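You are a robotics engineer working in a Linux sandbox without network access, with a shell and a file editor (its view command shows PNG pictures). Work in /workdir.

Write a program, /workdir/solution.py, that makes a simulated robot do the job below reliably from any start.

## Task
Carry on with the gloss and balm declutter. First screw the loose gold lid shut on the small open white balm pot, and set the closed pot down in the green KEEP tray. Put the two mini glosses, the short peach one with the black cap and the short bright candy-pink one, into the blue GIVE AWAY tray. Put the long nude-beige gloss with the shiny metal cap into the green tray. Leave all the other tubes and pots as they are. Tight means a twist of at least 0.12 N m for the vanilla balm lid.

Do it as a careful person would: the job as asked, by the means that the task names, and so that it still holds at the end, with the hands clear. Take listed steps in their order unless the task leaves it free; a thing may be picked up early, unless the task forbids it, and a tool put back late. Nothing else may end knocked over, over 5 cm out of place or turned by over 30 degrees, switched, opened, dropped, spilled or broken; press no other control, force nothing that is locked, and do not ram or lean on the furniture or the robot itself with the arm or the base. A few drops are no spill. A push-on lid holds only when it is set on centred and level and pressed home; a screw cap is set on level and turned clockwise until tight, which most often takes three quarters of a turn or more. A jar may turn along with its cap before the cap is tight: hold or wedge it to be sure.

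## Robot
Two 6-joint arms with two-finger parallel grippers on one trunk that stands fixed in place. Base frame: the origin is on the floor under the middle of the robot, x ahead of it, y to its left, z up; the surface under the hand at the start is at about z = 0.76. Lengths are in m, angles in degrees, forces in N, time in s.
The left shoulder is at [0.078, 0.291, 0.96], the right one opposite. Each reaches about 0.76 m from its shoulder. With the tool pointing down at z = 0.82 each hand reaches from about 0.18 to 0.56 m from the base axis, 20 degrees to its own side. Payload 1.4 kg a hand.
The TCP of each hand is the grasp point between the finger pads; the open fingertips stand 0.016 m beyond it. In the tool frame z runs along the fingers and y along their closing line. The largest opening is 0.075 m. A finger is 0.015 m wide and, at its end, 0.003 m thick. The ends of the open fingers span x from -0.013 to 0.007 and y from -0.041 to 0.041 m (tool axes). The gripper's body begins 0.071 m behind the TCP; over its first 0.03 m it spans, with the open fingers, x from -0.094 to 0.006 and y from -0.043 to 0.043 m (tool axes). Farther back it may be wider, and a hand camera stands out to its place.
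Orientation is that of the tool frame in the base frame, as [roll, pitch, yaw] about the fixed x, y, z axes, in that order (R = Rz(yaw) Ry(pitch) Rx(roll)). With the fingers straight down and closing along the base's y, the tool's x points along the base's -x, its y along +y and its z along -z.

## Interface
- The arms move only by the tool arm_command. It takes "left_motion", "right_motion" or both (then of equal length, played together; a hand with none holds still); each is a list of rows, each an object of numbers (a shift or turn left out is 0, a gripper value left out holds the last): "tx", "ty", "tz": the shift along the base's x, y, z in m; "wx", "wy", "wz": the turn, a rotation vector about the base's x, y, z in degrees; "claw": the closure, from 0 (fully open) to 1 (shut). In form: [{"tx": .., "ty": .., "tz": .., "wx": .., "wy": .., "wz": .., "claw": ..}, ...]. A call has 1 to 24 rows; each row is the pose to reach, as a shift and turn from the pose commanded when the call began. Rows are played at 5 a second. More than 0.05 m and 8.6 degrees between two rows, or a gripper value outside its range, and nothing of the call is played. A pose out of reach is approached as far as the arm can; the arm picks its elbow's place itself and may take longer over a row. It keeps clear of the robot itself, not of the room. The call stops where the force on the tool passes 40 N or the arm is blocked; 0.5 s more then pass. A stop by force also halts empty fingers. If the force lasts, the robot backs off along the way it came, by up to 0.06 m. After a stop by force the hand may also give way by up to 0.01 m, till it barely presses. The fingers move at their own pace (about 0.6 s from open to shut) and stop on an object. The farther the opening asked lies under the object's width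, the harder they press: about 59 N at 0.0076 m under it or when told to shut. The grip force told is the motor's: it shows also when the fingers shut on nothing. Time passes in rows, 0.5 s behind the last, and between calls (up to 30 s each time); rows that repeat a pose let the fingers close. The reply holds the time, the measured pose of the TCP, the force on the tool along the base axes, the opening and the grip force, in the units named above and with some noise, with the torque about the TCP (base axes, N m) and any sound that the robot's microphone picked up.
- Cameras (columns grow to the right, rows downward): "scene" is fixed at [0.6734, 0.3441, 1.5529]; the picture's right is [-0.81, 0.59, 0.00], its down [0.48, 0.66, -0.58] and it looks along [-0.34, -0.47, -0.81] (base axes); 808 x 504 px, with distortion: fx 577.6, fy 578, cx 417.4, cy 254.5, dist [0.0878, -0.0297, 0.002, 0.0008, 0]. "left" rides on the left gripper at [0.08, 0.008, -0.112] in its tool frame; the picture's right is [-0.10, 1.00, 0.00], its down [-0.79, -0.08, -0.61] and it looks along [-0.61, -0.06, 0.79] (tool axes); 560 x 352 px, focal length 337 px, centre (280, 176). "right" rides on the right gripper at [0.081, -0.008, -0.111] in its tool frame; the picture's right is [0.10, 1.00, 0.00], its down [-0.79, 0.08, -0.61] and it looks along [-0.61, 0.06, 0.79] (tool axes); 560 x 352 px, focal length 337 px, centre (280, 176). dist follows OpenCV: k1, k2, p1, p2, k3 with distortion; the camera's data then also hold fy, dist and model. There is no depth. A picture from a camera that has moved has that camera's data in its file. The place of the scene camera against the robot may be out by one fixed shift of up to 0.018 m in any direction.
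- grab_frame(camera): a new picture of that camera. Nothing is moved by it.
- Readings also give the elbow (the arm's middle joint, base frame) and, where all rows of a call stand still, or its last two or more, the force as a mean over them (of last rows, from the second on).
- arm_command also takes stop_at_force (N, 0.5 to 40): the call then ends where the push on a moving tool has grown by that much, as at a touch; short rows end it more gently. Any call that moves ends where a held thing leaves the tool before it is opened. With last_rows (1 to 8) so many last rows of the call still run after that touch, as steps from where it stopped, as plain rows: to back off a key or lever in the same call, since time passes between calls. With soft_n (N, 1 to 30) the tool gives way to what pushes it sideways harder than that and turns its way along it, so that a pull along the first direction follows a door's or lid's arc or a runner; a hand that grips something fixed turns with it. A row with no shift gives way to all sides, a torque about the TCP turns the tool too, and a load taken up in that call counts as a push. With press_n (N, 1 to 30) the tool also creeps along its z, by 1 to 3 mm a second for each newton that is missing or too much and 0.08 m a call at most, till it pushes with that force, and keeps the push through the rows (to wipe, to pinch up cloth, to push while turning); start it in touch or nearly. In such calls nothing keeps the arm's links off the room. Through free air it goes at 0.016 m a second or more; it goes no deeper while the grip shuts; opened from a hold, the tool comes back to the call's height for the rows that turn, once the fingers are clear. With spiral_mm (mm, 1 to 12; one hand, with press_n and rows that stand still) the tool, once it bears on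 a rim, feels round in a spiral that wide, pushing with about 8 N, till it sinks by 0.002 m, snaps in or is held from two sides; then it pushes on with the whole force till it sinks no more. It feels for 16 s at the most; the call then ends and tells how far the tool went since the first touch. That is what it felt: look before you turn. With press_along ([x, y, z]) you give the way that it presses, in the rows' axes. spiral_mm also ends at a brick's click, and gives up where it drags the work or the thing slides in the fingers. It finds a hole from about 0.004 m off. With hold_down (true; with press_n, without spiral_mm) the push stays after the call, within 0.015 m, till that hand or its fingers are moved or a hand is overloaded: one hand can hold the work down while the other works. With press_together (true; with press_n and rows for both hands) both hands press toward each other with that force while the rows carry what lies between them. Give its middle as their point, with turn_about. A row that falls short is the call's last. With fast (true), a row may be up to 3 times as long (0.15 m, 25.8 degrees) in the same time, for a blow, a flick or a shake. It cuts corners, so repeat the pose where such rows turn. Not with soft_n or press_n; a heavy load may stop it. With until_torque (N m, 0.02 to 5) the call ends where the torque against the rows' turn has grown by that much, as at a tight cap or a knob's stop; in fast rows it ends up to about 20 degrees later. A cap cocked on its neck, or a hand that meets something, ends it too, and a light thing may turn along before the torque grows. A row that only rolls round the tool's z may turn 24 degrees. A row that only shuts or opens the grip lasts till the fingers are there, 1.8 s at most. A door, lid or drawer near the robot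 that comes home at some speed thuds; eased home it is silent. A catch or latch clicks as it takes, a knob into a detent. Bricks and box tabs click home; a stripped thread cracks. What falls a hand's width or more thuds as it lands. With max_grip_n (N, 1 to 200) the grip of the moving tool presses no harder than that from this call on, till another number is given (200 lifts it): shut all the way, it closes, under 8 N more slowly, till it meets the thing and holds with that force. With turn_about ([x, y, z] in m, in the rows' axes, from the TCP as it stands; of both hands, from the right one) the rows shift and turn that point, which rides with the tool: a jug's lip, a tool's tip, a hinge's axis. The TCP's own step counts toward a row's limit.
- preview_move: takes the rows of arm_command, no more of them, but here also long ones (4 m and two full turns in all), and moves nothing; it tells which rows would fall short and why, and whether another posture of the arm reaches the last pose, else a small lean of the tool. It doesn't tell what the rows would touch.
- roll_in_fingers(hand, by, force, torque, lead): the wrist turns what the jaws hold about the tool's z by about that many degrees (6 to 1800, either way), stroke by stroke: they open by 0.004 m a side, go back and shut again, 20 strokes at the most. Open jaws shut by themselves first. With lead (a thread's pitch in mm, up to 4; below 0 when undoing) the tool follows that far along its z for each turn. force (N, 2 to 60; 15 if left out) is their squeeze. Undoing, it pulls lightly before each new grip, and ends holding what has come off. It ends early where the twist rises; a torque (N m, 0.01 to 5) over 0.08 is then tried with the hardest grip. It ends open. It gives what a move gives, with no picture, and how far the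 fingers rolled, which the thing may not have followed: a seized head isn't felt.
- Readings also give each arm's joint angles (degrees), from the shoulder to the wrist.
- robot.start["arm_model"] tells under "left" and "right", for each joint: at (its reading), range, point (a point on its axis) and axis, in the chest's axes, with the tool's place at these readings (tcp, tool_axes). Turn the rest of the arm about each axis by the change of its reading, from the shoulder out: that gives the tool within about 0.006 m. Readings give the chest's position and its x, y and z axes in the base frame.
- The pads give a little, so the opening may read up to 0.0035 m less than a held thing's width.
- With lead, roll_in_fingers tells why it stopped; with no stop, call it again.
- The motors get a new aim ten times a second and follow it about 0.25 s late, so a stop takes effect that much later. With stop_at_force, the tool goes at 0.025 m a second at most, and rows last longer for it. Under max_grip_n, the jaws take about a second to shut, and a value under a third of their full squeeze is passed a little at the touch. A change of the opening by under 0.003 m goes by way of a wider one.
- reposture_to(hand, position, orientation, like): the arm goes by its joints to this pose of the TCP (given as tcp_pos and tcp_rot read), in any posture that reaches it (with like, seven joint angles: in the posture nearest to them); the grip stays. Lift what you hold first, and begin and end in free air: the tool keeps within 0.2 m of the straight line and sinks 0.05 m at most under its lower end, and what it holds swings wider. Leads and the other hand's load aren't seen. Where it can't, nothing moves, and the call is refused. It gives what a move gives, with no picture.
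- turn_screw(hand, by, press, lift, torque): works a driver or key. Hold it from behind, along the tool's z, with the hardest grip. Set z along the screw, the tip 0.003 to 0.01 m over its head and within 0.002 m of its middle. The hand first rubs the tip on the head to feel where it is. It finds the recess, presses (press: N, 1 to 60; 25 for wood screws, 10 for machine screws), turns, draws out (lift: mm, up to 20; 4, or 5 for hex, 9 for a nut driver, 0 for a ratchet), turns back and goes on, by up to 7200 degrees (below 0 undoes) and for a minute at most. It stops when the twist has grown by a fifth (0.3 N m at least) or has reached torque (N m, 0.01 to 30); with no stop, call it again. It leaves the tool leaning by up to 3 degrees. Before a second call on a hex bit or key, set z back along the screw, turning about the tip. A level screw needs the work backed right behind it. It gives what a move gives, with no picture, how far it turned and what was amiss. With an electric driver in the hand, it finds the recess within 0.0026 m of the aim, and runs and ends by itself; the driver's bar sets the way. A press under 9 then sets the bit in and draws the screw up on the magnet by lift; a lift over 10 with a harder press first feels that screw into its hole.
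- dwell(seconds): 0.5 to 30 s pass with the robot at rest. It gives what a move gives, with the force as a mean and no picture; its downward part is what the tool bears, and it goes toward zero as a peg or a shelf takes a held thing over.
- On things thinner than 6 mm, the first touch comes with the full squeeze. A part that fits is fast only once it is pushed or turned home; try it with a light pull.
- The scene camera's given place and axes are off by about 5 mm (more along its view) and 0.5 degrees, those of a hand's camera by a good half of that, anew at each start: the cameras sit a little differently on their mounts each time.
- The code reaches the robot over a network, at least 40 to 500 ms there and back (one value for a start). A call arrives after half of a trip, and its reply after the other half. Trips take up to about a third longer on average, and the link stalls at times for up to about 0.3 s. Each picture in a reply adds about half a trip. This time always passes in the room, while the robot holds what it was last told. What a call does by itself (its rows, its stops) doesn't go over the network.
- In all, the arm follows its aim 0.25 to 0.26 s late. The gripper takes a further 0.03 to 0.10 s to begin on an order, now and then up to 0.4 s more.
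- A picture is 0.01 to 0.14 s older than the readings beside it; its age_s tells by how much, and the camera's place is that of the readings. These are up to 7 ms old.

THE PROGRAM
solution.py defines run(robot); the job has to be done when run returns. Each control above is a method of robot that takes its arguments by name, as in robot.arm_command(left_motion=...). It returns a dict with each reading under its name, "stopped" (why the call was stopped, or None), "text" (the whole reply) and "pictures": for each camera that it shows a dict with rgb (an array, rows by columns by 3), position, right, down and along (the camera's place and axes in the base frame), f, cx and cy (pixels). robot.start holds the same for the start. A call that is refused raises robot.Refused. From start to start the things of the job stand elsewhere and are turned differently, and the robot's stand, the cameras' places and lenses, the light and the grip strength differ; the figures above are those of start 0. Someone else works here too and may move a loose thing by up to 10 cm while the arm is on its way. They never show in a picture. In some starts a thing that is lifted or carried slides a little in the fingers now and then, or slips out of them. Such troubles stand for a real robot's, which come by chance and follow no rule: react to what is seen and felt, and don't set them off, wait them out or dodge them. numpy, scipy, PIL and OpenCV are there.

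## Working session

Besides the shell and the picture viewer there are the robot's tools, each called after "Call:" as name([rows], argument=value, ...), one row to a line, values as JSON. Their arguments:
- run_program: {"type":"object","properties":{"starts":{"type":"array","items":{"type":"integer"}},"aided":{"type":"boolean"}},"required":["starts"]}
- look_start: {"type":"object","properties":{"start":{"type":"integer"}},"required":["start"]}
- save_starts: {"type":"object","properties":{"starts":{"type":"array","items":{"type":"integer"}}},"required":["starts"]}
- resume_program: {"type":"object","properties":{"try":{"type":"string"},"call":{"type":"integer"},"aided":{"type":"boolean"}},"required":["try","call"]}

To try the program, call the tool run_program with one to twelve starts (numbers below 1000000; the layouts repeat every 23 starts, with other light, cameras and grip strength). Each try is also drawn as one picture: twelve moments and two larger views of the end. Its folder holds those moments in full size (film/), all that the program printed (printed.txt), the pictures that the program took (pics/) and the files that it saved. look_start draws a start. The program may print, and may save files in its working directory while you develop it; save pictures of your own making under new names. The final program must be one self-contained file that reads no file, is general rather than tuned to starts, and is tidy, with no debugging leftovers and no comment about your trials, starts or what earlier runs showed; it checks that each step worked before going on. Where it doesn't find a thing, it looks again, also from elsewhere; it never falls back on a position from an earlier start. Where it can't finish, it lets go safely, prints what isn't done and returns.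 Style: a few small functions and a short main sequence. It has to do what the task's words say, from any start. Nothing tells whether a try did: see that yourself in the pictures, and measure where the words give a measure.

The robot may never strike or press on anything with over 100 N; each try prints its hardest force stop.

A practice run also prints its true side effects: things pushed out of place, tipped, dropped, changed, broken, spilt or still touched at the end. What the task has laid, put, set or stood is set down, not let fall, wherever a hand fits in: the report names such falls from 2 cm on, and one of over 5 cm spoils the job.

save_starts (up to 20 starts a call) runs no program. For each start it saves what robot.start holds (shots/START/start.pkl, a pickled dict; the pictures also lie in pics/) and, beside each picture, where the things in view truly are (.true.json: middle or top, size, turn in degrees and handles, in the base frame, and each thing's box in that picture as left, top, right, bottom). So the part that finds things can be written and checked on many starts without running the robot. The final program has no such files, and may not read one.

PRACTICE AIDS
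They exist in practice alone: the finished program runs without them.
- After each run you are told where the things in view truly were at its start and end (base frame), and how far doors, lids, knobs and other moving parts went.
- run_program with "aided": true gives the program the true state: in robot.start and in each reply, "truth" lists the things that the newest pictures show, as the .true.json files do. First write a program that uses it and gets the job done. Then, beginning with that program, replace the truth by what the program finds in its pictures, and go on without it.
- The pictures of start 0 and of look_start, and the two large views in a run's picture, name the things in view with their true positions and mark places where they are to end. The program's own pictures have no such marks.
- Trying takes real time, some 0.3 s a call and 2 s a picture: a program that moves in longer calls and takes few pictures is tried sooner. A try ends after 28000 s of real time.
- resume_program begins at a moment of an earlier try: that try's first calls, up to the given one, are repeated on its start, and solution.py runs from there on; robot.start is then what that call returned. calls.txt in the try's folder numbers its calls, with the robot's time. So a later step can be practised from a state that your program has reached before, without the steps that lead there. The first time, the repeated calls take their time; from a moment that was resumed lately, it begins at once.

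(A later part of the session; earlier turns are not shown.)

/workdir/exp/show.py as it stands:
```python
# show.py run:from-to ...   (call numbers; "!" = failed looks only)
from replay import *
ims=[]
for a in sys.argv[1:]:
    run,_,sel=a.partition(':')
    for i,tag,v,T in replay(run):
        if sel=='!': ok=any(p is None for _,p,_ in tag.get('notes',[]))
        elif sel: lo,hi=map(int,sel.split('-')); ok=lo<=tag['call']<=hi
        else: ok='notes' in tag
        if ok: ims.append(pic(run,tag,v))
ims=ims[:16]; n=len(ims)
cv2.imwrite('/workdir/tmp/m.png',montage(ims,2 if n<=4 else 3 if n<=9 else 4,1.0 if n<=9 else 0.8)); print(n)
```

```bash
cd /workdir; cat src/30_calib.py src/40_things.py
```

```text
# ---------------------------------------------------------------- calibration

MAP = np.array([[0.001, 0, 0.15], [0, 0.001, -0.55], [0, 0, 1]])
MAP_SIZE = (700, 1100)
JITTER = np.array([0.0004, 0.0004, 0.0002, 0.04, 0.04, 0.07])
FINGER_ENDS = np.array([[0.006, -0.039, 0.016], [0.006, 0.039, 0.016]])
# Ahead, sideways, height of the fingertips, yaw from the arm's own bearing, lean.
SURVEY = [(0.29, 0.15, 0.17, 25, 0), (0.31, 0.24, 0.19, 0, 0), (0.38, 0.08, 0.16, 15, 0), (0.44, 0.26, 0.13, -45, 8),
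          (0.52, 0.20, 0.13, 0, 20), (0.58, 0.12, 0.07, -10, 33), (0.52, 0.04, 0.07, 35, 22),
          (0.47, 0.10, 0.08, 80, 3), (0.50, 0.14, 0.06, 10, 12), (0.47, 0.05, 0.07, -50, 10)]


def grain_map(view):
    """The wood grain as seen from straight above, and where it is seen."""
    def flat(image):
        return cv2.warpPerspective(image, warp, MAP_SIZE, flags=cv2.INTER_LINEAR | cv2.WARP_INVERSE_MAP)

    def mean(radius):
        return cv2.GaussianBlur(grey * seen, (0, 0), radius) / (cv2.GaussianBlur(seen, (0, 0), radius) + 1e-6)

    warp = view.plane(TABLE) @ MAP
    grey = flat(cv2.GaussianBlur(np.log(view.rgb.sum(2) + 10), (0, 0), 0.7))
    cells = np.moveaxis(np.indices(MAP_SIZE[::-1])[::-1], 0, 2)
    near = np.linalg.norm(transform(MAP, cells) - view.camera[:2, 3], axis=2) < 1.5 * (view.camera[2, 3] - TABLE)
    near &= cells @ warp[2, :2] + warp[2, 2] > 0
    seen = np.float32(near & (flat(cv2.erode(np.float32(view.wood()), np.ones((7, 7)))) > 0.99))
    return np.clip((mean(0.9) - mean(4)) * seen, -0.05, 0.05), seen, warp


def match_grain(first, second, half, reach):
    """Rows of a pixel in each of two pictures that show one spot, and a 2 x 2 weight."""
    edge, matches = half + reach, []
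    shared = cv2.blur(first[1], (2 * half,) * 2) * cv2.blur(second[1], (2 * half,) * 2)
    for y, x in np.argwhere(shared[edge:-edge:half, edge:-edge:half] > 0.55) * half + edge:
        scores = cv2.matchTemplate(second[0][y - edge:y + edge + 1, x - edge:x + edge + 1],
                                   first[0][y - half:y + half + 1, x - half:x + half + 1], cv2.TM_CCORR_NORMED)
        _, best, _, (i, j) = cv2.minMaxLoc(scores)
        if best < 0.5 or not (0 < i < 2 * reach and 0 < j < 2 * reach):
            continue
        peak = scores[j - 1:j + 2, i - 1:i + 2].astype(float)
        skew = (peak[0, 2] + peak[2, 0] - peak[0, 0] - peak[2, 2]) / 4
        curve = np.array([[2 * best - peak[1, 0] - peak[1, 2], skew], [skew, 2 * best - peak[0, 1] - peak[2, 1]]])
        if np.linalg.eigvalsh(curve)[0] > 0.003:
            fine = np.linalg.solve(curve, [peak[1, 2] - peak[1, 0], peak[2, 1] - peak[0, 1]]) / 2
            matches.append(np.r_[transform(first[2], np.array([x, y])),
                                 transform(second[2], fine + [x + i - reach, y + j - reach]),
                                 np.linalg.cholesky(curve / (1.05 - best)).T.ravel()])
    return np.reshape(matches, (-1, 8))


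def finger_pixels(views):
    """Where the ends of the open fingers stand out against the wood."""
    redness, ends = np.array([view.rgb[..., 0] - view.rgb[..., 1] for view in views]), []
    woods = np.array([view.wood() for view in views])
    for x, y in np.int32(views[0].project(transform(views[0].tool, FINGER_ENDS))):
        clearest = np.argsort(-woods[:, y - 32:y + 25, x - 30:x + 30].sum((1, 2)))[:5]
        window = np.median(redness[clearest, y - 32:y + 40, x - 45:x + 45], axis=0)
        finger, wood = np.percentile(window, [3, 65])
        cover = np.clip(2 * (wood - window) / (wood - finger) - 0.5, 0, 1)
        _, labels, stats, _ = cv2.connectedComponentsWithStats(np.uint8(cover > 0.7))
        cover *= cv2.dilate(np.uint8(labels == 1 + stats[1:, cv2.CC_STAT_AREA].argmax()), np.ones((5, 5)))
        top = np.interp(3.0, np.maximum.accumulate(cover.sum(1)), np.arange(len(cover)))
        rows = np.exp(-0.5 * (np.arange(len(cover)) - top - 2) ** 2) @ cover
        ends.append([x - 45 + rows @ np.arange(len(rows)) / rows.sum(), y - 32 + top])
    return np.array(ends)


def calibrate(arm, views):
    """Fit the arm's errors so that all pictures agree on the grain and on the fingers."""
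    def misfit(scaled):
        error, jitters = np.split(scaled, [len(ERROR_SPREAD)])
        if not np.array_equal(arm.error, error * ERROR_SPREAD):
            arm.error = error * ERROR_SPREAD
            for view in views:
                view.update()
        cameras = np.array([moved(view.camera, jitter[:3], jitter[3:])
                            for view, jitter in zip(views, jitters.reshape(-1, 6) * JITTER)])[owners]
        directions = np.einsum("nkij,nkj->nki", cameras[..., :3, :3], rays)
        spots = cameras[..., :2, 3] + directions[..., :2] * (TABLE - cameras[..., 2:3, 3]) / directions[..., 2:]
        grain = np.einsum("nij,nj->ni", weights, spots[:, 0] - spots[:, 1]).ravel() * 1000 / tolerance
        fingers = np.mean([view.project(transform(view.tool, FINGER_ENDS)) for view in views], axis=0) - ends
        return np.r_[np.sign(grain) * np.sqrt(np.log1p(grain ** 2)), fingers.ravel() / 0.3, scaled]

    ends, scaled = finger_pixels(views), np.zeros(len(ERROR_SPREAD) + 6 * len(views))
    for half, reach, tolerance in [(26, 20, 2.0), (20, 8, 0.5), (14, 3, 0.2)]:
        maps = [grain_map(view) for view in views]
        found = {pair: match_grain(maps[pair[0]], maps[pair[1]], half, reach)
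                 for pair in combinations(range(len(views)), 2)}
        owners = np.repeat(list(found), [len(rows) for rows in found.values()], axis=0)
        matches = np.vstack(list(found.values()))
        pixels, weights = matches[:, :4].reshape(-1, 2, 2), matches[:, 4:].reshape(-1, 2, 2)
        rays = np.dstack([pixels, np.ones((len(matches), 2))]) @ np.linalg.inv(views[0].lens).T
        scaled = least_squares(misfit, scaled, ftol=1e-3, max_nfev=15, x_scale=30.0).x
        misfit(scaled)


def sweep(arm):
    """Pictures of the table from many sides."""
    views = []
    for x, y, z, yaw, lean in SURVEY:
        place = pose([x, arm.sign * y, TABLE + z])
        arm.cruise(hand(place[:3, 3], arm.bearing(place) + arm.sign * yaw + arm.habit / 4, lean), opening=OPENING)
        views.append(arm.look())
    return views


# ---------------------------------------------------------------- finding things

HALF_TURN = pose([0, 0, 0], turn(UP * 180))
RING = np.array([along(angle) for angle in range(0, 360, 10)])


def disc(radius, *heights):
    return np.vstack([RING * radius + UP * height for height in heights])


def rod(radius, *ends):
    return np.vstack([RING[::2, [2, 0, 1]] * radius + [end, 0, 0.007] for end in ends])


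def slab(length, width, height):
    return RING * 0.012 + np.sign(RING + 1e-6) * [length / 2 - 0.012, width / 2 - 0.012, 0] + UP * height


class Part(NamedTuple):
    """A convex body, with the least shares of it that must have its colours and be in view."""
    colours: str
    corners: np.ndarray
    filled: float = 0.55
    seen: float = 0.7


@dataclass(eq=False)
class Thing:
    name: str
    parts: list
    halo: np.ndarray  # a wider outline, into which the first part's colours do not run on
    turns: tuple = ()  # headings to try against that of a patch; none for what is round
    width: float = 0.0  # between the jaws
    yaw: float = 0.0  # of the hand against the thing's length
    slot: tuple = (0, 0)  # its place in a tray


POT_BODY = np.vstack([disc(0.019, 0, 0.009), disc(0.0175, 0.017)])
TRAY_BODY = np.vstack([slab(0.160, 0.105, 0), slab(0.170, 0.115, 0.028)])
SHINY = "gold white cream pearl"
LID = Thing("lid", [Part("gold", disc(0.0195, 0, 0.009), 0.2), Part(SHINY, disc(0.0195, 0, 0.009), 0.6)],
            disc(0.028, 0, 0.009), width=0.039)
POT = Thing("open pot", [Part("cream white", POT_BODY, seen=0.35), Part("cream", disc(0.009, 0.016), 0.33, 0)],
            disc(0.027, 0, 0.017), width=0.038)
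CLOSED = Thing("closed pot", [Part("gold", disc(0.0195, 0.0105, 0.0195), 0.2), Part(SHINY, disc(0.0192, 0, 0.0195))],
               disc(0.028, 0, 0.0195), width=0.039, slot=(0.036, 0.017))
PEACH = Thing("peach mini gloss", [Part("beige", rod(0.005, -0.029, -0.008)),
                                   Part("black", rod(0.0068, -0.005, 0.031), 0.33)],
              rod(0.006, -0.043, 0.033), (0, 180), 0.062, 90, (0.012, 0.018))
PINK = Thing("pink mini gloss", [Part("candy", rod(0.0058, -0.028, 0.028))],
             rod(0.006, -0.042, 0.042), (0,), 0.060, 90, (0.012, 0.018))
NUDE = Thing("nude gloss", [Part("beige", rod(0.005, -0.052, -0.001), seen=0.85),
                            Part("white blue black green", rod(0.006, 0.004, 0.055), 0.33, 0.3)],
             rod(0.006, -0.066, 0.055), (0, 180), 0.014, 0, (0, 0.020))
KEEP = Thing("green tray", [Part("green", TRAY_BODY, 0.45, 0.15)], slab(0.21, 0.155, 0.014), (0, 60, 120))
GIVE = Thing("blue tray", [Part("blue", TRAY_BODY, 0.45, 0.15)], slab(0.21, 0.155, 0.014), (0, 60, 120))


def covered(sums, pixels):
    """Sum of a score over the convex hull of some pixels, from its sums along the rows."""
    start = cv2.convexHull(np.float32(pixels))[:, 0].astype(float)
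    edge = np.roll(start, 1, axis=0) - start
    top, bottom = np.clip([start[:, 1].min(), start[:, 1].max()], 0, len(sums) - 1)
    rows = top + (bottom - top) * (np.arange(48) + 0.5) / 48
    share = (rows[:, None] - start[:, 1]) / (edge[:, 1] + 1e-9)
    columns, hit = start[:, 0] + share * edge[:, 0], (share >= 0) & (share <= 1)
    sides = columns.min(1, where=hit, initial=1e4), columns.max(1, where=hit, initial=-1e4)
    left, right = (map_coordinates(sums, [rows, side - 0.5], order=1, mode="nearest") for side in sides)
    return (right - left).mean() * (bottom - top)


def area(view, place, corners, image=None):
    """Pixels that an outline takes up, or the sum of an image over them."""
    pixels = np.float32(view.project(transform(place, corners)))
    if image is None:
        return 1e-6 + cv2.contourArea(cv2.convexHull(pixels))
    return 1e-6 + covered(np.cumsum(image, axis=1), pixels)


def clutter(view, place, corners):
    """The share of an outline that is not seen to be bare table."""
    return 1 - area(view, place, corners, view.share("wood")) / area(view, place, corners)


def align(view, outlines, place, turning, step):
    """Shift a level pose till its outlines cover the most of their scores."""
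    def shifted(x):
        return moved(place, [x[0] * step, x[1] * step, 0], UP * x[2] * 8 if turning else (0, 0, 0))

    def loss(x):
        return -sum(covered(sums, view.project(transform(shifted(x), corners))) for sums, corners in outlines)

    count = 3 if turning else 2
    options = {"initial_simplex": np.eye(count + 1, count) - 0.3, "xatol": 0.015, "fatol": np.inf, "maxfev": 150}
    result = minimize(loss, np.zeros(count), method="Nelder-Mead", options=options)
    return -result.fun, shifted(result.x)


def resembles(view, thing, place, strictnesses=(1, 1)):
    """Whether enough of a thing is in view there, has its colours and ends where it should."""
    for part, strictness in zip(thing.parts, strictnesses):
        whole, seen, filled = (area(view, place, part.corners, image)
                               for image in (None, view.clear, view.share(part.colours)))
        if seen < part.seen * whole or filled < strictness * part.filled * seen - 0.1 * (whole - seen) - 1:
            return False
    colours, corners = thing.parts[0][:2]
    spilt, around = (area(view, place, thing.halo, image) - area(view, place, corners, image)
                     for image in (view.share(colours), view.clear))
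    return spilt < 0.25 * around + 1


def guesses(view, thing, floor):
    """Poses suggested by the patches of a thing's first colours that are about its size."""
    colours, corners = thing.parts[0][:2]
    middle, size = (corners.min(0) + corners.max(0)) / 2, np.ptp(corners[:, 0])
    patches = cv2.morphologyEx(np.uint8(view.share(colours) > 0.5), cv2.MORPH_OPEN, np.ones((3, 3)))
    _, labels, stats, _ = cv2.connectedComponentsWithStats(cv2.morphologyEx(patches, cv2.MORPH_CLOSE, np.ones((7, 7))))
    for label in 1 + np.argsort(-stats[1:, cv2.CC_STAT_AREA])[:25]:
        points = view.ground(np.argwhere(labels == label)[:, ::-1], floor + middle[2])
        centre, (spreads, axes) = points.mean(0), np.linalg.eigh(np.cov(points.T))
        if 0.2 < centre[0] < 0.8 and abs(centre[1]) < 0.52 and 0.35 < np.sqrt(12 * spreads[1]) / size < 1.8:
            for angle in np.add(thing.turns, heading(axes[:, 1])) if thing.turns else [0]:
                yield pose([*centre, floor], turn(UP * angle)) @ pose([-middle[0], 0, 0])


def lies_in(tray, place):
    return (np.abs((np.linalg.inv(tray) @ place)[:2, 3]) < [0.078, 0.05]).all()


def detect(view, thing, expected=None, tray=None):
    """The pose of a thing where it shows best in a picture, or None. A tray dulls its colours."""
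    best_score, best = 0 if tray is None else -np.inf, None
    outlines = [(np.cumsum(view.score(part.colours), axis=1), part.corners) for part in thing.parts]
    starts = [] if expected is None else [expected, expected @ HALF_TURN][:1 + (180 in thing.turns)]
    for count, guess in enumerate(chain(starts, guesses(view, thing, TABLE if expected is None else expected[2, 3]))):
        score, place = align(view, outlines, guess, thing.turns, np.ptp(thing.halo[:, 1]) / 12 + 0.002)
        score *= 1.03 if count < len(starts) else 1
        if score > best_score and (resembles(view, thing, place) if tray is None else
                                   lies_in(tray, place) and resembles(view, thing, place, (0.5, 0))):
            best_score, best = score, place
    if best is not None and starts and 180 not in thing.turns and best[:3, 0] @ expected[:3, 0] < 0:
        best = best @ HALF_TURN
    return best


def sightings(views, thing):
    """The poses of a thing on which the most pictures agree, from the fullest view down."""
    finds = [(view, place) for view in views if (place := detect(view, thing)) is not None]
    finds.sort(key=lambda find: -area(*find, thing.halo, find[0].clear))
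    groups = [[other for _, other in finds if apart(other, place) < 0.02] for _, place in finds]
    return max(groups, key=len, default=[])
```

```bash
cd /workdir; cat src/50_handling.py
```

```text
# ---------------------------------------------------------------- handling things

LEANS = range(0, 41, 4)
TRAY_FLOOR = pose(UP * 0.004)
FINGER_ROOM = disc(0.012, 0)
CLOSE_BY = 0.37  # up to here from its shoulder an arm can press with its whole force
TRUNK_ROOM = 0.345  # nearer to the trunk the hand cannot turn freely


class Desk:
    """The two arms, and where each thing was last seen."""

    def __init__(self, robot):
        self.robot, self.places, self.views = robot, {}, []
        self.arms = [Arm(robot, "left"), Arm(robot, "right")]

    def take(self, arm):
        """Clear the table for one arm."""
        for other in self.arms:
            if other is not arm:
                other.park()
        return arm

    def survey(self):
        """Pictures of the whole table, taken anew after any setback."""
        if not self.views:
            for arm in self.arms:
                views = sweep(self.take(arm))
                if not arm.error.any():
                    calibrate(arm, views)
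                self.views += views
        return self.views

    def find(self, thing):
        """Roughly where a thing is."""
        if thing not in self.places:
            places = sightings(self.survey(), thing)
            if not places:
                self.take(None)
                places = [detect(View(self.robot.grab_frame(camera="scene")["pictures"]["scene"]), thing)]
            self.note(thing, places[0])
        return self.places[thing]

    def note(self, thing, place):
        if place is None:
            self.places.pop(thing, None)
            raise Setback(f"the {thing.name} is not to be seen")
        inside = thing.width and any(lies_in(self.places[tray], place) for tray in (KEEP, GIVE) if tray in self.places)
        self.places[thing] = lifted(place, TABLE + (TRAY_FLOOR[2, 3] if inside else 0))

    def watch(self, arm, thing, aim, tolerance):
        """Follow a thing with the hand till it lies where the hand was aimed."""
        for _ in range(5):
            place = self.find(thing)
            self.take(arm).travel(aim(place), opening=OPENING if arm.load is None else None)
            view = arm.look()
            self.note(thing, detect(view, thing, place))
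            if apart(place, self.places[thing]) < tolerance:
                return view
        raise Setback(f"the {thing.name} does not keep its place")

    def inspect(self, arm, thing):
        """Look at a thing and its surroundings from above."""
        return self.watch(arm, thing, lambda place: overhead(arm, place), 0.035)

    def nearest_arm(self, *things):
        return min(self.arms, key=lambda arm: max(arm.distance(self.find(thing)) for thing in things))


def overhead(arm, place):
    """The easiest pose from which an arm's camera sees a place and its surroundings."""
    poses = [hand(place[:3, 3], arm.bearing(place) + arm.habit, lean) for lean in range(-8, 33, 8)]
    return min((near @ pose([0.04, 0, -0.13]) for near in poses), key=arm.effort)


def grip_pose(thing, place, yaw, lean, roll):
    """Pose of the fingertips round a thing, just clear of what it lies on."""
    if thing.turns:
        yaw = nearest(heading(place[:3, 0]) + thing.yaw, yaw, 180)
    height = 0.0025 + 0.003 * np.sin(np.radians(lean)) + 0.015 * np.sin(np.radians(abs(roll)))
    return hand(place[:3, 3] + UP * height - along(yaw) * (0.002 if thing.yaw else 0), yaw, lean, roll)


def best_grip(arm, thing, place, leans, view=None):
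    """Effort, and yaw, lean and roll, of the easiest grip; with a picture, one with room for the fingers."""
    bearing, options = arm.bearing(place), []
    yaws = bearing + np.arange(-90, 91, 15)
    if thing.turns:
        yaws = {nearest(heading(place[:3, 0]) + thing.yaw, bearing + side, 180) for side in (-40, 40)}
    for yaw, lean, roll in product(yaws, leans, range(-12, 13, 4) if thing is NUDE else [0]):
        effort = arm.effort(grip_pose(thing, place, yaw, lean, roll))
        if view:
            effort += sum(40 * clutter(view, moved(place, along(yaw + side) * (thing.width / 2 + 0.012)), FINGER_ROOM)
                          for side in (-90, 90))
        options.append((effort, (yaw, lean, roll)))
    return min(options)


def end_leans(thing, lean):
    """A tube that is held by its ends may roll on the way; all else must stay level."""
    return LEANS if thing.yaw else [lean]


def plan(arm, thing, start, end, view=None):
    """Effort and grip with which an arm can carry a thing from one place to another."""
    options = []
    for lean in LEANS:
        effort, grip = best_grip(arm, thing, start, [lean], view)
        if np.isfinite(effort):
            effort += best_grip(arm, thing, end, end_leans(thing, lean))[0]
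        options.append((effort, grip))
    return min(options)


def end_pose(arm, thing, place, grip):
    """Pose of the fingertips that stands a held thing in a place."""
    return grip_pose(thing, place, *best_grip(arm, thing, place, end_leans(thing, grip[1]))[1])


def close_jaws(arm, thing, goal):
    """Creep the last bit round a thing and grip it."""
    arm.move(goal, step=0.003)
    if not arm.settle(goal, 0.001):
        raise Setback(f"the fingers do not get round the {thing.name}")
    arm.grip(0)
    if not -0.0042 < arm.width - thing.width < 0.0015:
        raise Setback(f"the fingers missed the {thing.name}")
    arm.origin = arm.tip()


def pick(desk, arm, thing, grip):
    """Take up a thing; tell its pose against the fingertips."""
    def aim(height):
        return lambda place: moved(grip_pose(thing, place, *grip), UP * height)

    desk.watch(arm, thing, aim(0.04), 0.012)
    desk.watch(arm, thing, aim(0.024), 0.005)
    goal = aim(0)(desk.places[thing])
    above = goal @ pose([0, 0, -0.009])
    arm.move(above, step=0.004, opening=thing.width + 0.018)
    arm.settle(above, 0.0012, 0.002)
    close_jaws(arm, thing, goal)
    hold = np.linalg.inv(arm.tip()) @ desk.places.pop(thing)
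    arm.load = transform(hold, 1.1 * np.vstack([part.corners for part in thing.parts]))
    arm.rise()
    return hold


def let_go(arm, spare=0.016):
    arm.load = arm.origin = None
    arm.grip(arm.width + spare)


def set_down(arm, goal):
    """Lower what is held till it stands, let go and come away."""
    above = moved(goal, UP * 0.009)
    arm.travel(above)
    arm.settle(above, 0.002, 0.002)
    if not arm.bears():
        arm.move(goal, step=0.003)
    let_go(arm, 0.012)
    arm.rise()


def put_back(arm):
    """Stand what a hand still holds where it was taken up."""
    if arm.origin is not None and arm.width > 0.005:
        set_down(arm, arm.origin)


def room_map(views, vacated):
    """How far round each cell of the map most pictures show the bare table, with one outline counting as bare."""
    def flat(view, image):
        return cv2.warpPerspective(image, view.plane(TABLE) @ MAP, MAP_SIZE, flags=cv2.WARP_INVERSE_MAP)

    bare = np.uint8(sum(flat(view, view.share("wood") - 0.6 * view.clear) for view in views) > 0)
    cv2.fillConvexPoly(bare, cv2.convexHull(np.int32(transform(np.linalg.inv(MAP), vacated[:, :2]))), 1)
    return cv2.distanceTransform(cv2.medianBlur(bare, 5), cv2.DIST_L2, 5) * MAP[0, 0]


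def free_spot(desk, thing, workers, carriers):
    """A bare place on the table that some arms can all reach, and where one of some others has room to work."""
    def cost(spot):
        column, row = np.int32(transform(np.linalg.inv(MAP), spot[:2, 3]))
        spare = room[row, column] - thing.halo.max()
        near, far = min(arm.distance(spot) for arm in workers), max(arm.distance(spot) for arm in carriers)
        clearance = min((apart(spot, desk.places[other]) for other in desk.places if other is not thing), default=1)
        shortfalls = [0.02 - spare, 0.045 - spare, 0.065 - clearance, far - 0.5, near - CLOSE_BY, 0.31 - near]
        return np.maximum(0, shortfalls) @ [50, 6, 50, 20, 14, 3] + apart(spot, place)

    place = desk.find(thing)
    room = room_map(desk.survey(), transform(place, thing.halo * 1.2))
    cells = product(np.arange(0.26, 0.56, 0.01), np.arange(-0.36, 0.361, 0.01))
    return min((pose([x, y, TABLE], place[:3, :3]) for x, y in cells if np.hypot(x, y) > TRUNK_ROOM), key=cost)


def bring_near(desk, thing, arm, workers):
    """Carry a thing into an arm's reach and towards one of some workers; tell whether it had to be moved."""
    place = desk.find(thing)
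    carrier = min(desk.arms, key=lambda other: best_grip(other, thing, place, LEANS)[0] + 25 * (other is not arm))
    spot = free_spot(desk, thing, workers, [carrier, arm])
    if apart(spot, place) < 0.015:
        return False
    if apart(spot, place) > 0.06:
        desk.take(carrier).travel(overhead(carrier, spot), opening=OPENING)
        if clutter(carrier.look(), spot, disc(thing.halo.max() + 0.015, 0)) > 0.2:
            raise Setback("the chosen spot is no longer free")
    view = desk.inspect(carrier, thing)
    effort, grip = plan(carrier, thing, desk.places[thing], spot, view)
    if not np.isfinite(effort):
        raise Setback(f"the {thing.name} is out of reach")
    pick(desk, carrier, thing, grip)
    set_down(carrier, end_pose(carrier, thing, spot, grip))
    desk.note(thing, spot)
    return True


def slot_in(view, tray, thing):
    """The emptier of a thing's two places in a tray, in the tray's axes."""
    slot = TRAY_FLOOR @ pose([*thing.slot, 0])
    outline = slab(np.ptp(thing.halo[:, 0]), max(0.04, np.ptp(thing.halo[:, 1])), 0)
    contents = view.share("beige pearl candy mauve gold cream black")
    return min(slot, HALF_TURN @ slot, key=lambda slot: area(view, tray @ slot, outline, contents))


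def stow(desk, thing, tray):
    """Bring a thing one carry nearer to its tray; tell whether it already lies in there."""
    arm = desk.nearest_arm(tray)
    view = desk.inspect(arm, tray)
    if detect(view, thing, desk.places.get(thing), desk.places[tray]) is not None:
        return True
    slot = slot_in(view, desk.places[tray], thing)
    arm = min(desk.arms, key=lambda arm: plan(arm, thing, desk.find(thing), desk.places[tray] @ slot)[0])
    view = desk.inspect(arm, thing)
    effort, grip = plan(arm, thing, desk.places[thing], desk.places[tray] @ slot, view)
    if not np.isfinite(effort):
        bring_near(desk, thing, desk.nearest_arm(tray), [desk.nearest_arm(tray)])
        return False
    pick(desk, arm, thing, grip)
    desk.watch(arm, tray, lambda place: lifted(end_pose(arm, thing, place @ slot, grip), CRUISE), 0.015)
    set_down(arm, end_pose(arm, thing, desk.places[tray] @ slot, grip))
    desk.note(thing, desk.places[tray] @ slot)
    return False
```

```bash
cd /workdir; cat src/60_lid.py src/70_main.py
```

```text
# ---------------------------------------------------------------- the lid

STROKE = 110
EASY, FIRM = 22, 37  # N that press the pot to the table, to run the lid down and to tighten it
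TIGHT = 0.22  # N m; well over the 0.12 asked for, as the wrist's lag is a rough gauge
SHUT = 0.0112  # the lid's lower edge is higher till it is screwed down


def shows_balm(views):
    """Whether the pot stands open, and it is not just glare on its lid or elsewhere that looks like balm."""
    places = sightings(views, POT)
    return len(places) > 1 and 2 * len(places) >= sum(resembles(view, CLOSED, places[0]) for view in views)


def round_lid(arm, pot, height, yaw):
    return hand(pot[:3, 3] + UP * height, arm.bearing(pot) + yaw, 8)


def lay_lid(desk, arm):
    """Carry the lid over to the pot and let it go just above the neck."""
    def beside(place):
        return end_pose(arm, LID, moved(place, UP * 0.037), grip) @ pose([-0.018, 0, 0])

    view, expected = desk.inspect(arm, LID), desk.find(POT)
    grip = plan(arm, LID, desk.places[LID], expected, view)[1]
    hold = pick(desk, arm, LID, grip)
    desk.watch(arm, POT, beside, 0.006)
    pot, arm.load = desk.places.pop(POT), None
    if apart(pot, expected) > 0.04:
        raise Setback("the pot has been moved")
    arm.move(arm.tip() @ pose([-0.018, 0, 0]))  # so that the lid shows against the table, not against the pot
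    lid = detect(arm.look(), LID, pose((arm.tip() @ hold)[:3, 3]))
    if lid is None or apart(lid, arm.tip() @ hold) > 0.012:
        raise Setback("the lid does not sit well in the fingers")
    goal = moved(arm.tip(), gap(pot, lid)[:3] + UP * 0.0195)
    arm.move(moved(goal, UP * 0.003), step=0.004)
    if not arm.settle(goal):
        raise Setback("the lid does not come over the pot")
    let_go(arm)
    desk.note(CLOSED, pot)
    arm.rise()


def seat_lid(desk, arm):
    """Squeeze lid and pot together from two sides, till the lid is level and centred."""
    desk.watch(arm, CLOSED, lambda place: round_lid(arm, place, 0.03, -45), 0.008)
    widths = [np.inf]
    for yaw in (-45, 45) * 3:
        goal = round_lid(arm, desk.places[CLOSED], 0.005, yaw)
        arm.move(goal, step=0.004)
        arm.settle(goal, 0.002, 0.0015)
        arm.grip(0)
        widths.append(arm.width)
        arm.grip(0.066)
        if max(widths[-2:]) < LID.width - 0.0004:
            return
    raise Setback("the lid does not settle on the pot")


def lid_height(view, pot):
    """Height of the lid's lower edge over the table."""
    gold, body = (np.cumsum(score, axis=1) for score in (2 * view.share("gold") - view.clear, view.score(SHINY)))

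    def loss(x):
        return -sum(covered(sums, view.project(disc(0.0195, low, x[2] + 0.009) + pot[:3, 3] + [*x[:2], 0]))
                    for sums, low in [(gold, x[2]), (body, 0)])

    def fit(height):
        options = {"initial_simplex": height * UP + 0.002 * (np.eye(4, 3) - 0.3), "xatol": 5e-5, "fatol": np.inf}
        return minimize(loss, np.zeros(3), method="Nelder-Mead", options=options).x

    return min(fit(0.012), fit(0.017), key=loss)[2]


def stroke(desk, arm, force, spot):
    """Turn the lid clockwise, keeping the pot on its spot; tell the torque and how high the lid stood."""
    expected = desk.places[CLOSED]
    arm.move(round_lid(arm, expected, 0.0155, STROKE / 2), step=0.004)
    view = arm.look()
    pot = detect(view, CLOSED, expected)
    if pot is None or apart(pot, expected) > 0.012:
        raise Setback("the pot is not between the fingers")
    height = lid_height(view, pot)
    if not 0.005 < height < 0.016:
        raise Setback("the lid does not sit on the pot")
    close_jaws(arm, LID, round_lid(arm, pot, 0.0155, STROKE / 2))
    torque = arm.twist(-STROKE, force, np.clip(gap(spot, pot)[:3], -0.012, 0.012))
    desk.note(CLOSED, pose(arm.tip()[:3, 3]))
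    let_go(arm)
    return torque, height


def screw_lid(desk, arm):
    """Run the lid down, then turn it firmly till it stands low and has twice been felt to be tight."""
    spot, force, readings = desk.places[CLOSED], FIRM, []
    for _ in range(3):
        stroke(desk, arm, EASY, spot)
    for _ in range(8):
        try:
            readings.append(stroke(desk, arm, force, spot))
        except Overload:
            put_back(arm)
            force -= 1
            continue
        torques, heights = np.transpose(readings)
        if len(readings) >= 3 and np.sum(torques > TIGHT) >= 2 and np.median(heights[-3:]) < SHUT:
            return arm.rise()
    raise Setback("the lid is not tight yet")


def close_pot(desk):
    """Stand the pot where an arm can press it down, put the lid on and screw it tight."""
    desk.places.pop(CLOSED, None)
    pot = POT if shows_balm(desk.survey()) else CLOSED
    arm = desk.nearest_arm(LID if pot is POT else CLOSED)
    if pot is POT and apart(desk.find(LID), desk.find(POT)) < LID.width:
        bring_near(desk, LID, arm, desk.arms)
        raise Setback("the lid was leaning on the pot")
    for _ in range(3):
        carried = bring_near(desk, pot, arm, desk.arms)
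        if not carried or desk.nearest_arm(pot).distance(desk.places[pot]) < CLOSE_BY + 0.02:
            break
    if pot is POT:
        lay_lid(desk, arm)
    arm = desk.nearest_arm(CLOSED)
    seat_lid(desk, arm)
    screw_lid(desk, arm)
    return True


# ---------------------------------------------------------------- the job

ATTEMPTS = 8
STOWING = [(CLOSED, KEEP), (PEACH, GIVE), (PINK, GIVE), (NUDE, KEEP)]


def recover(desk):
    """Put back what a hand still holds, come clear of the table, and look from another side next."""
    desk.views = []
    for arm in desk.arms:
        arm.habit = {0: 35, 35: -35, -35: 0}[arm.habit]
        arm.rest()
        with suppress(Setback):
            put_back(arm)
        if not arm.parked:
            with suppress(Setback):
                let_go(arm)
                arm.rise()


def achieve(step, desk, *things):
    """Repeat a step till it finds its work done."""
    for _ in range(ATTEMPTS):
        try:
            if step(desk, *things):
                return True
        except Setback as setback:
            print("Trying again:", setback)
            recover(desk)
    return False


def run(robot):
    desk = Desk(robot)
    if not achieve(close_pot, desk):
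        print("Not done: the lid is not tight on the balm pot.")
    jobs = STOWING if CLOSED in desk.places else STOWING[1:]
    stowed = [job for job in jobs if achieve(stow, desk, *job)]
    for thing, tray in STOWING:
        if (thing, tray) not in stowed or not achieve(stow, desk, thing, tray):
            print(f"Not done: the {thing.name} is not in the {tray.name}.")
    with suppress(Setback):
        desk.take(None)
```

```bash
cd /workdir/exp; cat ev.py | head -40; echo ------; cat trace.py | head -40; echo -----; cat dev.py; echo ----; cat full.py; ls ../runs | tail -12
```

```text
# ev.py run : compact story of a run (notes with truth)
from replay import *
N={'open pot':'vanilla balm pot','closed pot':'vanilla balm pot','lid':'vanilla balm lid','peach mini gloss':'peach mini lip gloss','pink mini gloss':'pink mini lip gloss','nude gloss':'nude lip gloss','green tray':'keep tray','blue tray':'give away tray'}
run,lo,hi=sys.argv[1],int(sys.argv[2]),int(sys.argv[3]); c=0; T={}
for n,kw,r in load(run):
    if not n.startswith(('mark','start')): c+=1
    for t in r.get('truth',[]):
        if 'centre' in t: T[t['name']]=t
    if lo<=c<=hi and n=='mark:note' and (len(sys.argv)<5 or kw['thing'].startswith(tuple(sys.argv[4:]))):
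        t=T[N[kw['thing']]]; print(c,kw['thing'][:6],None if kw['place'] is None else (kw['place'][:3,3]*1000).round().astype(int).tolist(),'true',t['centre'],t['yaw'],'tilt',t['tilt'])
------
# trace.py run from to : tip pose (mm, deg), width, force for each call
from replay import *
def trace(run,lo,hi):
    log=load(run)
    class R: start=log[0][2]
    arms={s:Arm(R,s) for s in ('left','right')}
    for n,kw,r in log:
        if n=='mark:calib': arms[kw['side']].error=kw['error']
    c=0;a=None
    for n,kw,r in log:
        if not n.startswith(('mark','start')): c+=1
        T={t['name']:t for t in r.get('truth',[]) if 'centre' in t}
        if n=='arm_command': a=arms['left' if 'left_motion' in kw else 'right']
        if n in('arm_command','dwell','reposture_to') and a: a.read(r)
        if not lo<=c<=hi: continue
        if n.startswith('mark'):
            if n=='mark:note': print('     note',kw['thing'],None if kw['place'] is None else ((kw['place'][:3,3]-UP*TABLE)*1000).round(1).tolist())
        elif n=='grab_frame': print(c,'PIC',kw['camera'],[(k.replace(' lip gloss','').replace('vanilla balm ',''),T[k]['centre'],T[k]['yaw'],T[k]['tilt']) for k in T if any(w in k for w in WORDS) and 'wand' not in k])
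        elif n!='start': print(c,a.side[0],n[:5],len(kw.get(a.side+'_motion',[])),((a.posture(a.tip())-[0,0,TABLE,0,0,0])*[1000,1000,1000,1,1,1]).round(1).tolist(),'el%.0f w%.1f'%(a.q[2],1000*a.width),r[a.side+'_force'],r['stopped'] or '',*[l for l in r['text'].split('\n') if not l.startswith(('left','right','time','chest','stopped'))])
WORDS=sys.argv[4].split(',') if len(sys.argv)>4 else ['vanilla']
if __name__=='__main__': trace(sys.argv[1],int(sys.argv[2]),int(sys.argv[3]))
-----
import pickle, time
np.set_printoptions(precision=2, suppress=True, linewidth=200)
class Logged:
    def __init__(s, robot):
        s.r=robot; s.start=robot.start; s.Refused=robot.Refused; s.log=[('start',{},robot.start)]; s.truth={}; s.n=0
        s.keep(robot.start)
    def keep(s,rep):
        for x in rep.get('truth',[]):
            if 'centre' in x: s.truth[x['name']]=x
    def __getattr__(s,name):
        def f(**kw):
            rep=getattr(s.r,name)(**kw); s.n+=1; s.log.append((name,kw,rep)); s.keep(rep); return rep
        return f
    def mark(s,tag,**kw): s.log.append(('mark:'+tag,kw,{}))
    def save(s): pickle.dump(s.log,open('log.pkl','wb'))
def logged(main):
    def run(robot):
        global ROBOT
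        ROBOT=r=Logged(robot)
        try: main(r)
        except Exception as e:
            import traceback; print('CRASH',repr(e),[(f.name,f.lineno) for f in traceback.extract_tb(e.__traceback__)])
        finally: r.save()
    return run
MM=np.array([1000,1000,1000,1,1,1])
_calibrate=calibrate
def calibrate(arm,views):
    _calibrate(arm,views); ROBOT.mark('calib',side=arm.side,error=arm.error)
_note=Desk.note
def note(self,thing,place):
    ROBOT.mark('note',thing=thing.name,place=place); _note(self,thing,place)
Desk.note=note
_look=Arm.look
def look(self):
    ROBOT.mark('look',load=self.load); return _look(self)
Arm.look=look
----
def rel():
    T=ROBOT.truth
    return (T['vanilla balm pot']['yaw']-T['vanilla balm lid']['yaw'])%360 if T else 0
OUT=[]
_twist=Arm.twist
def twist(self,angle,force,pull):
    z=self.tip()[2,3]-TABLE; r0=rel(); t=_twist(self,angle,force,pull); r=[x for x in ROBOT.log if x[0]=='arm_command'][-2][2]
    OUT.append('r%d T%.2f'%(r0,t) if force>30 else 'r%d'%r0); return t
Arm.twist=twist
_lh=lid_height
def lid_height(v,p):
    h=_lh(v,p); return h
_pick=pick
def pick(desk,arm,thing,grip):
    OUT.append('[%d %s %s %d]'%(ROBOT.n,thing.name.split()[0],arm.side[0],grip[1])); ROBOT.mark('pick',thing=thing.name); return _pick(desk,arm,thing,grip)
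_grip=Arm.grip
def grip(self,opening,**o):
    w=self.width; _grip(self,opening,**o)
    if opening==0.066: OUT.append('w%.1f'%(1000*w))
Arm.grip=grip
_recover=recover
def recover(desk):
    OUT.append('[%d !]'%ROBOT.n); _recover(desk)
_run=run
@logged
def run(robot):
    try: _run(robot)
    finally: print(*OUT,'r%d'%rel())
046_start114
046_start116
046_start117
046_start118
047_start114
047_start117
048_start119
048_start120
048_start121
048_start122
048_start137
048_start140
```

```bash
cd /workdir/exp; python3 ev.py 048_start122 360 400 nude 2>&1 | cut -c1-220 | tail -40; echo; python3 ev.py 048_start137 55 90 pot 2>&1 | cut -c1-220 | tail -40
```

```text
373 nude g [532, -189, 760] true [0.529, -0.165, 0.767] -174.0 tilt 90
376 nude g [531, -188, 760] true [0.529, -0.165, 0.767] -174.0 tilt 90
381 nude g [396, -213, 760] true [0.529, -0.165, 0.767] -174.0 tilt 90
392 nude g None true [0.529, -0.165, 0.767] -174.0 tilt 90
```

```bash
cd /workdir/exp; python3 trace.py 048_start122 366 395 nude,beige 2>&1 | cut -c1-260; python3 show.py 048_start122:370-393; cat ../runs/048_start122/printed.txt
```

```text
366 l arm_c 7 [334.5, 284.3, 130.7, -3.3, 0.1, -0.0] el107 w74.7 [5.0, 0.0, -1.2] 
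367 l dwell 0 [334.6, 283.8, 131.3, -3.3, 0.2, -0.1] el107 w74.7 [1.0, -0.1, -0.7] 
368 l dwell 0 [334.6, 283.8, 131.3, -3.3, 0.2, -0.1] el107 w74.7 [1.2, 0.9, -1.5] 
369 PIC left [('nude', [0.529, -0.165, 0.767], -174.0, 90)]
     note blue tray [372.4, 281.1, 0.0]
370 l arm_c 9 [239.4, 399.5, 191.1, -0.2, 0.3, 0.3] el113 w74.7 [1.4, -0.2, -2.0] 
371 r arm_c 16 [331.5, -148.4, 130.2, 28.9, -0.1, 0.2] el97 w74.6 [-3.7, -3.0, -0.4] 
372 r dwell 0 [331.5, -148.4, 130.2, 28.9, -0.1, 0.2] el97 w74.6 [-3.3, -2.2, 0.1] 
373 PIC right [('nude', [0.529, -0.165, 0.767], -174.0, 90)]
     note green tray [368.8, -128.8, 0.0]
     note nude gloss [532.4, -189.1, 0.0]
374 r arm_c 9 [473.7, -199.0, 122.6, 13.7, 7.9, -0.0] el70 w74.6 [-6.3, -1.6, -0.5] 
375 r dwell 0 [473.8, -199.0, 122.6, 13.7, 7.9, -0.0] el70 w74.6 [-5.8, -0.7, -0.8] 
376 PIC right [('nude', [0.529, -0.165, 0.767], -174.0, 90)]
     note nude gloss [531.2, -188.4, 0.0]
377 r arm_c 24 [531.3, -189.5, 44.7, -84.4, 0.0, -0.1] el62 w74.6 [9.0, 1.6, -1.1] 
378 r arm_c 6 [530.3, -189.6, 42.2, -84.6, 0.0, -0.3] el62 w74.6 [6.6, 0.6, 0.4] 
379 r dwell 0 [530.1, -189.2, 42.1, -84.6, 0.0, -0.3] el62 w74.6 [4.7, 0.7, -0.8] 
380 r dwell 0 [530.1, -189.2, 42.1, -84.6, 0.0, -0.3] el62 w74.6 [5.3, 0.6, 0.0] 
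381 PIC right [('nude', [0.529, -0.165, 0.767], -174.0, 90)]
     note nude gloss [395.8, -212.5, 0.0]
382 r dwell 0 [530.0, -189.2, 42.1, -84.6, 0.0, -0.3] el62 w74.6 [5.1, 0.3, 0.4] 
383 r dwell 0 [530.0, -189.2, 42.1, -84.6, 0.0, -0.3] el62 w74.6 [4.3, 0.0, -1.0] 
384 r dwell 0 [530.0, -189.2, 42.1, -84.6, 0.0, -0.3] el62 w74.6 [5.1, -0.2, -0.1] 
385 r arm_c 5 [529.8, -189.3, 41.7, -84.6, 0.0, -0.3] el62 w74.6 [4.1, 0.3, 0.2] 
386 r arm_c 19 [440.0, -177.1, 84.6, -10.6, -0.3, -0.1] el74 w74.6 [6.2, 1.5, -0.2] 
387 r arm_c 19 [349.7, -165.6, 130.6, 63.4, -0.1, 0.4] el97 w74.6 [3.8, 1.4, 0.4] 
388 r dwell 0 [349.7, -165.6, 130.6, 63.4, -0.1, 0.4] el97 w74.6 [3.8, 1.5, -0.5] 
389 PIC right [('nude', [0.529, -0.165, 0.767], -174.0, 90)]
     note green tray [369.2, -129.2, 0.0]
390 r arm_c 6 [371.4, -240.7, 128.3, 50.2, 0.2, -0.1] el98 w74.6 [2.9, 0.6, -0.3] 
391 r dwell 0 [371.6, -240.6, 128.2, 50.3, 0.2, -0.1] el98 w74.6 [0.4, 1.5, -0.5] 
392 PIC right [('nude', [0.529, -0.165, 0.767], -174.0, 90)]
     note nude gloss None
393 r dwell 0 [371.6, -240.7, 128.3, 50.3, 0.2, -0.1] el98 w74.6 [0.7, 1.4, -0.9] 
394 r dwell 0 [371.6, -240.7, 128.3, 50.3, 0.2, -0.1] el98 w74.6 [0.6, 0.8, -0.4] 
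395 r dwell 0 [371.6, -240.7, 128.3, 50.3, 0.2, -0.1] el98 w74.6 [0.5, 0.9, -1.2] 
5
Trying again: a pose is out of reach
Trying again: the nude gloss is not to be seen
[73 open l 8] [103 lid r 16] w37.5 w37.8 r73 r181 r288 r35 T0.28 r72 T0.32 r73 T0.36 [240 closed r 8] [289 peach l 28] [326 pink l 32] [376 nude r 0] [381 !] [392 !] [467 nude r 0] r73
```

```bash
cd /workdir/exp; python3 trace.py 048_start137 62 80 vanilla 2>&1 | cut -c1-260; cat ../runs/048_start137/printed.txt
```

```text
62 PIC right [('pot', [0.395, -0.008, 0.768], 69.0, 0), ('lid', [0.47, -0.09, 0.764], -90.0, 0)]
63 r arm_c 18 [488.4, -53.3, 72.9, 84.4, 9.9, -4.5] el58 w75.0 [-4.4, -3.3, 0.5] 
64 r dwell 0 [488.4, -53.2, 72.9, 84.4, 9.9, -4.5] el58 w75.0 [-3.5, -2.1, 0.1] 
65 PIC right [('pot', [0.395, -0.008, 0.768], 69.0, 0), ('lid', [0.47, -0.09, 0.764], -90.0, 0)]
     note lid [484.4, -99.4, 0.0]
     note open pot [408.9, -16.5, 0.0]
66 r arm_c 14 [309.1, -86.5, 129.2, 40.7, -0.3, 0.1] el92 w75.0 [3.8, 2.9, 0.2] 
67 r dwell 0 [309.1, -86.4, 129.2, 40.7, -0.3, 0.2] el92 w75.0 [3.8, 2.3, 0.5] 
68 PIC right [('pot', [0.395, -0.008, 0.768], 69.0, 0), ('lid', [0.47, -0.09, 0.764], -90.0, 0)]
69 r arm_c 10 [375.9, -40.7, 128.8, 39.2, -0.4, 0.1] el60 w75.0 [-6.1, -4.1, -1.7] 
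70 r dwell 0 [376.0, -40.7, 128.9, 39.2, -0.4, 0.1] el60 w75.0 [-5.4, -3.6, -0.5] 
71 PIC right [('pot', [0.395, -0.008, 0.768], 69.0, 0), ('lid', [0.47, -0.09, 0.764], -90.0, 0)]
     note open pot [409.2, -16.8, 0.0]
72 r arm_c 7 [410.3, -18.1, 45.4, 53.3, -0.1, -0.0] el53 w75.0 [-6.2, -5.8, 0.2] 
73 r arm_c 6 [408.8, -17.4, 41.0, 54.1, -0.1, 0.0] el54 w75.0 [-1.5, -1.4, 0.7] 
74 r dwell 0 [408.7, -17.4, 41.0, 54.1, -0.1, 0.0] el54 w75.0 [-1.3, -1.0, 0.8] 
75 PIC right [('pot', [0.391, 0.065, 0.768], 70.0, 0), ('lid', [0.47, -0.09, 0.764], -90.0, 0)]
     note open pot [405.7, 56.4, 0.0]
76 r dwell 0 [408.7, -17.4, 40.9, 54.1, -0.1, 0.0] el54 w75.0 [-1.3, -1.7, 0.7] 
77 r dwell 0 [408.7, -17.4, 40.9, 54.1, -0.1, 0.0] el54 w75.0 [0.7, -1.4, 0.6] 
78 r dwell 0 [408.6, -17.3, 40.8, 54.2, -0.1, 0.0] el54 w75.0 [-1.2, -2.5, 0.2] 
79 r arm_c 5 [408.6, -17.3, 40.8, 54.2, -0.1, 0.0] el54 w75.0 [-1.5, -0.9, 0.6] 
80 r arm_c 24 [240.6, -399.5, 191.0, 0.4, 0.1, -0.3] el113 w75.0 [-0.3, 0.6, -2.2] 
Trying again: a pose is out of reach
[71 open r 0] [75 !] [148 open r 0] [173 lid r 0] w37.4 w37.8 r123 r231 r337 r85 T0.28 r123 T0.37 r123 T0.31 [306 closed r 0] [344 peach l 20] [377 pink l 20] [410 nude r 0] r123
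```

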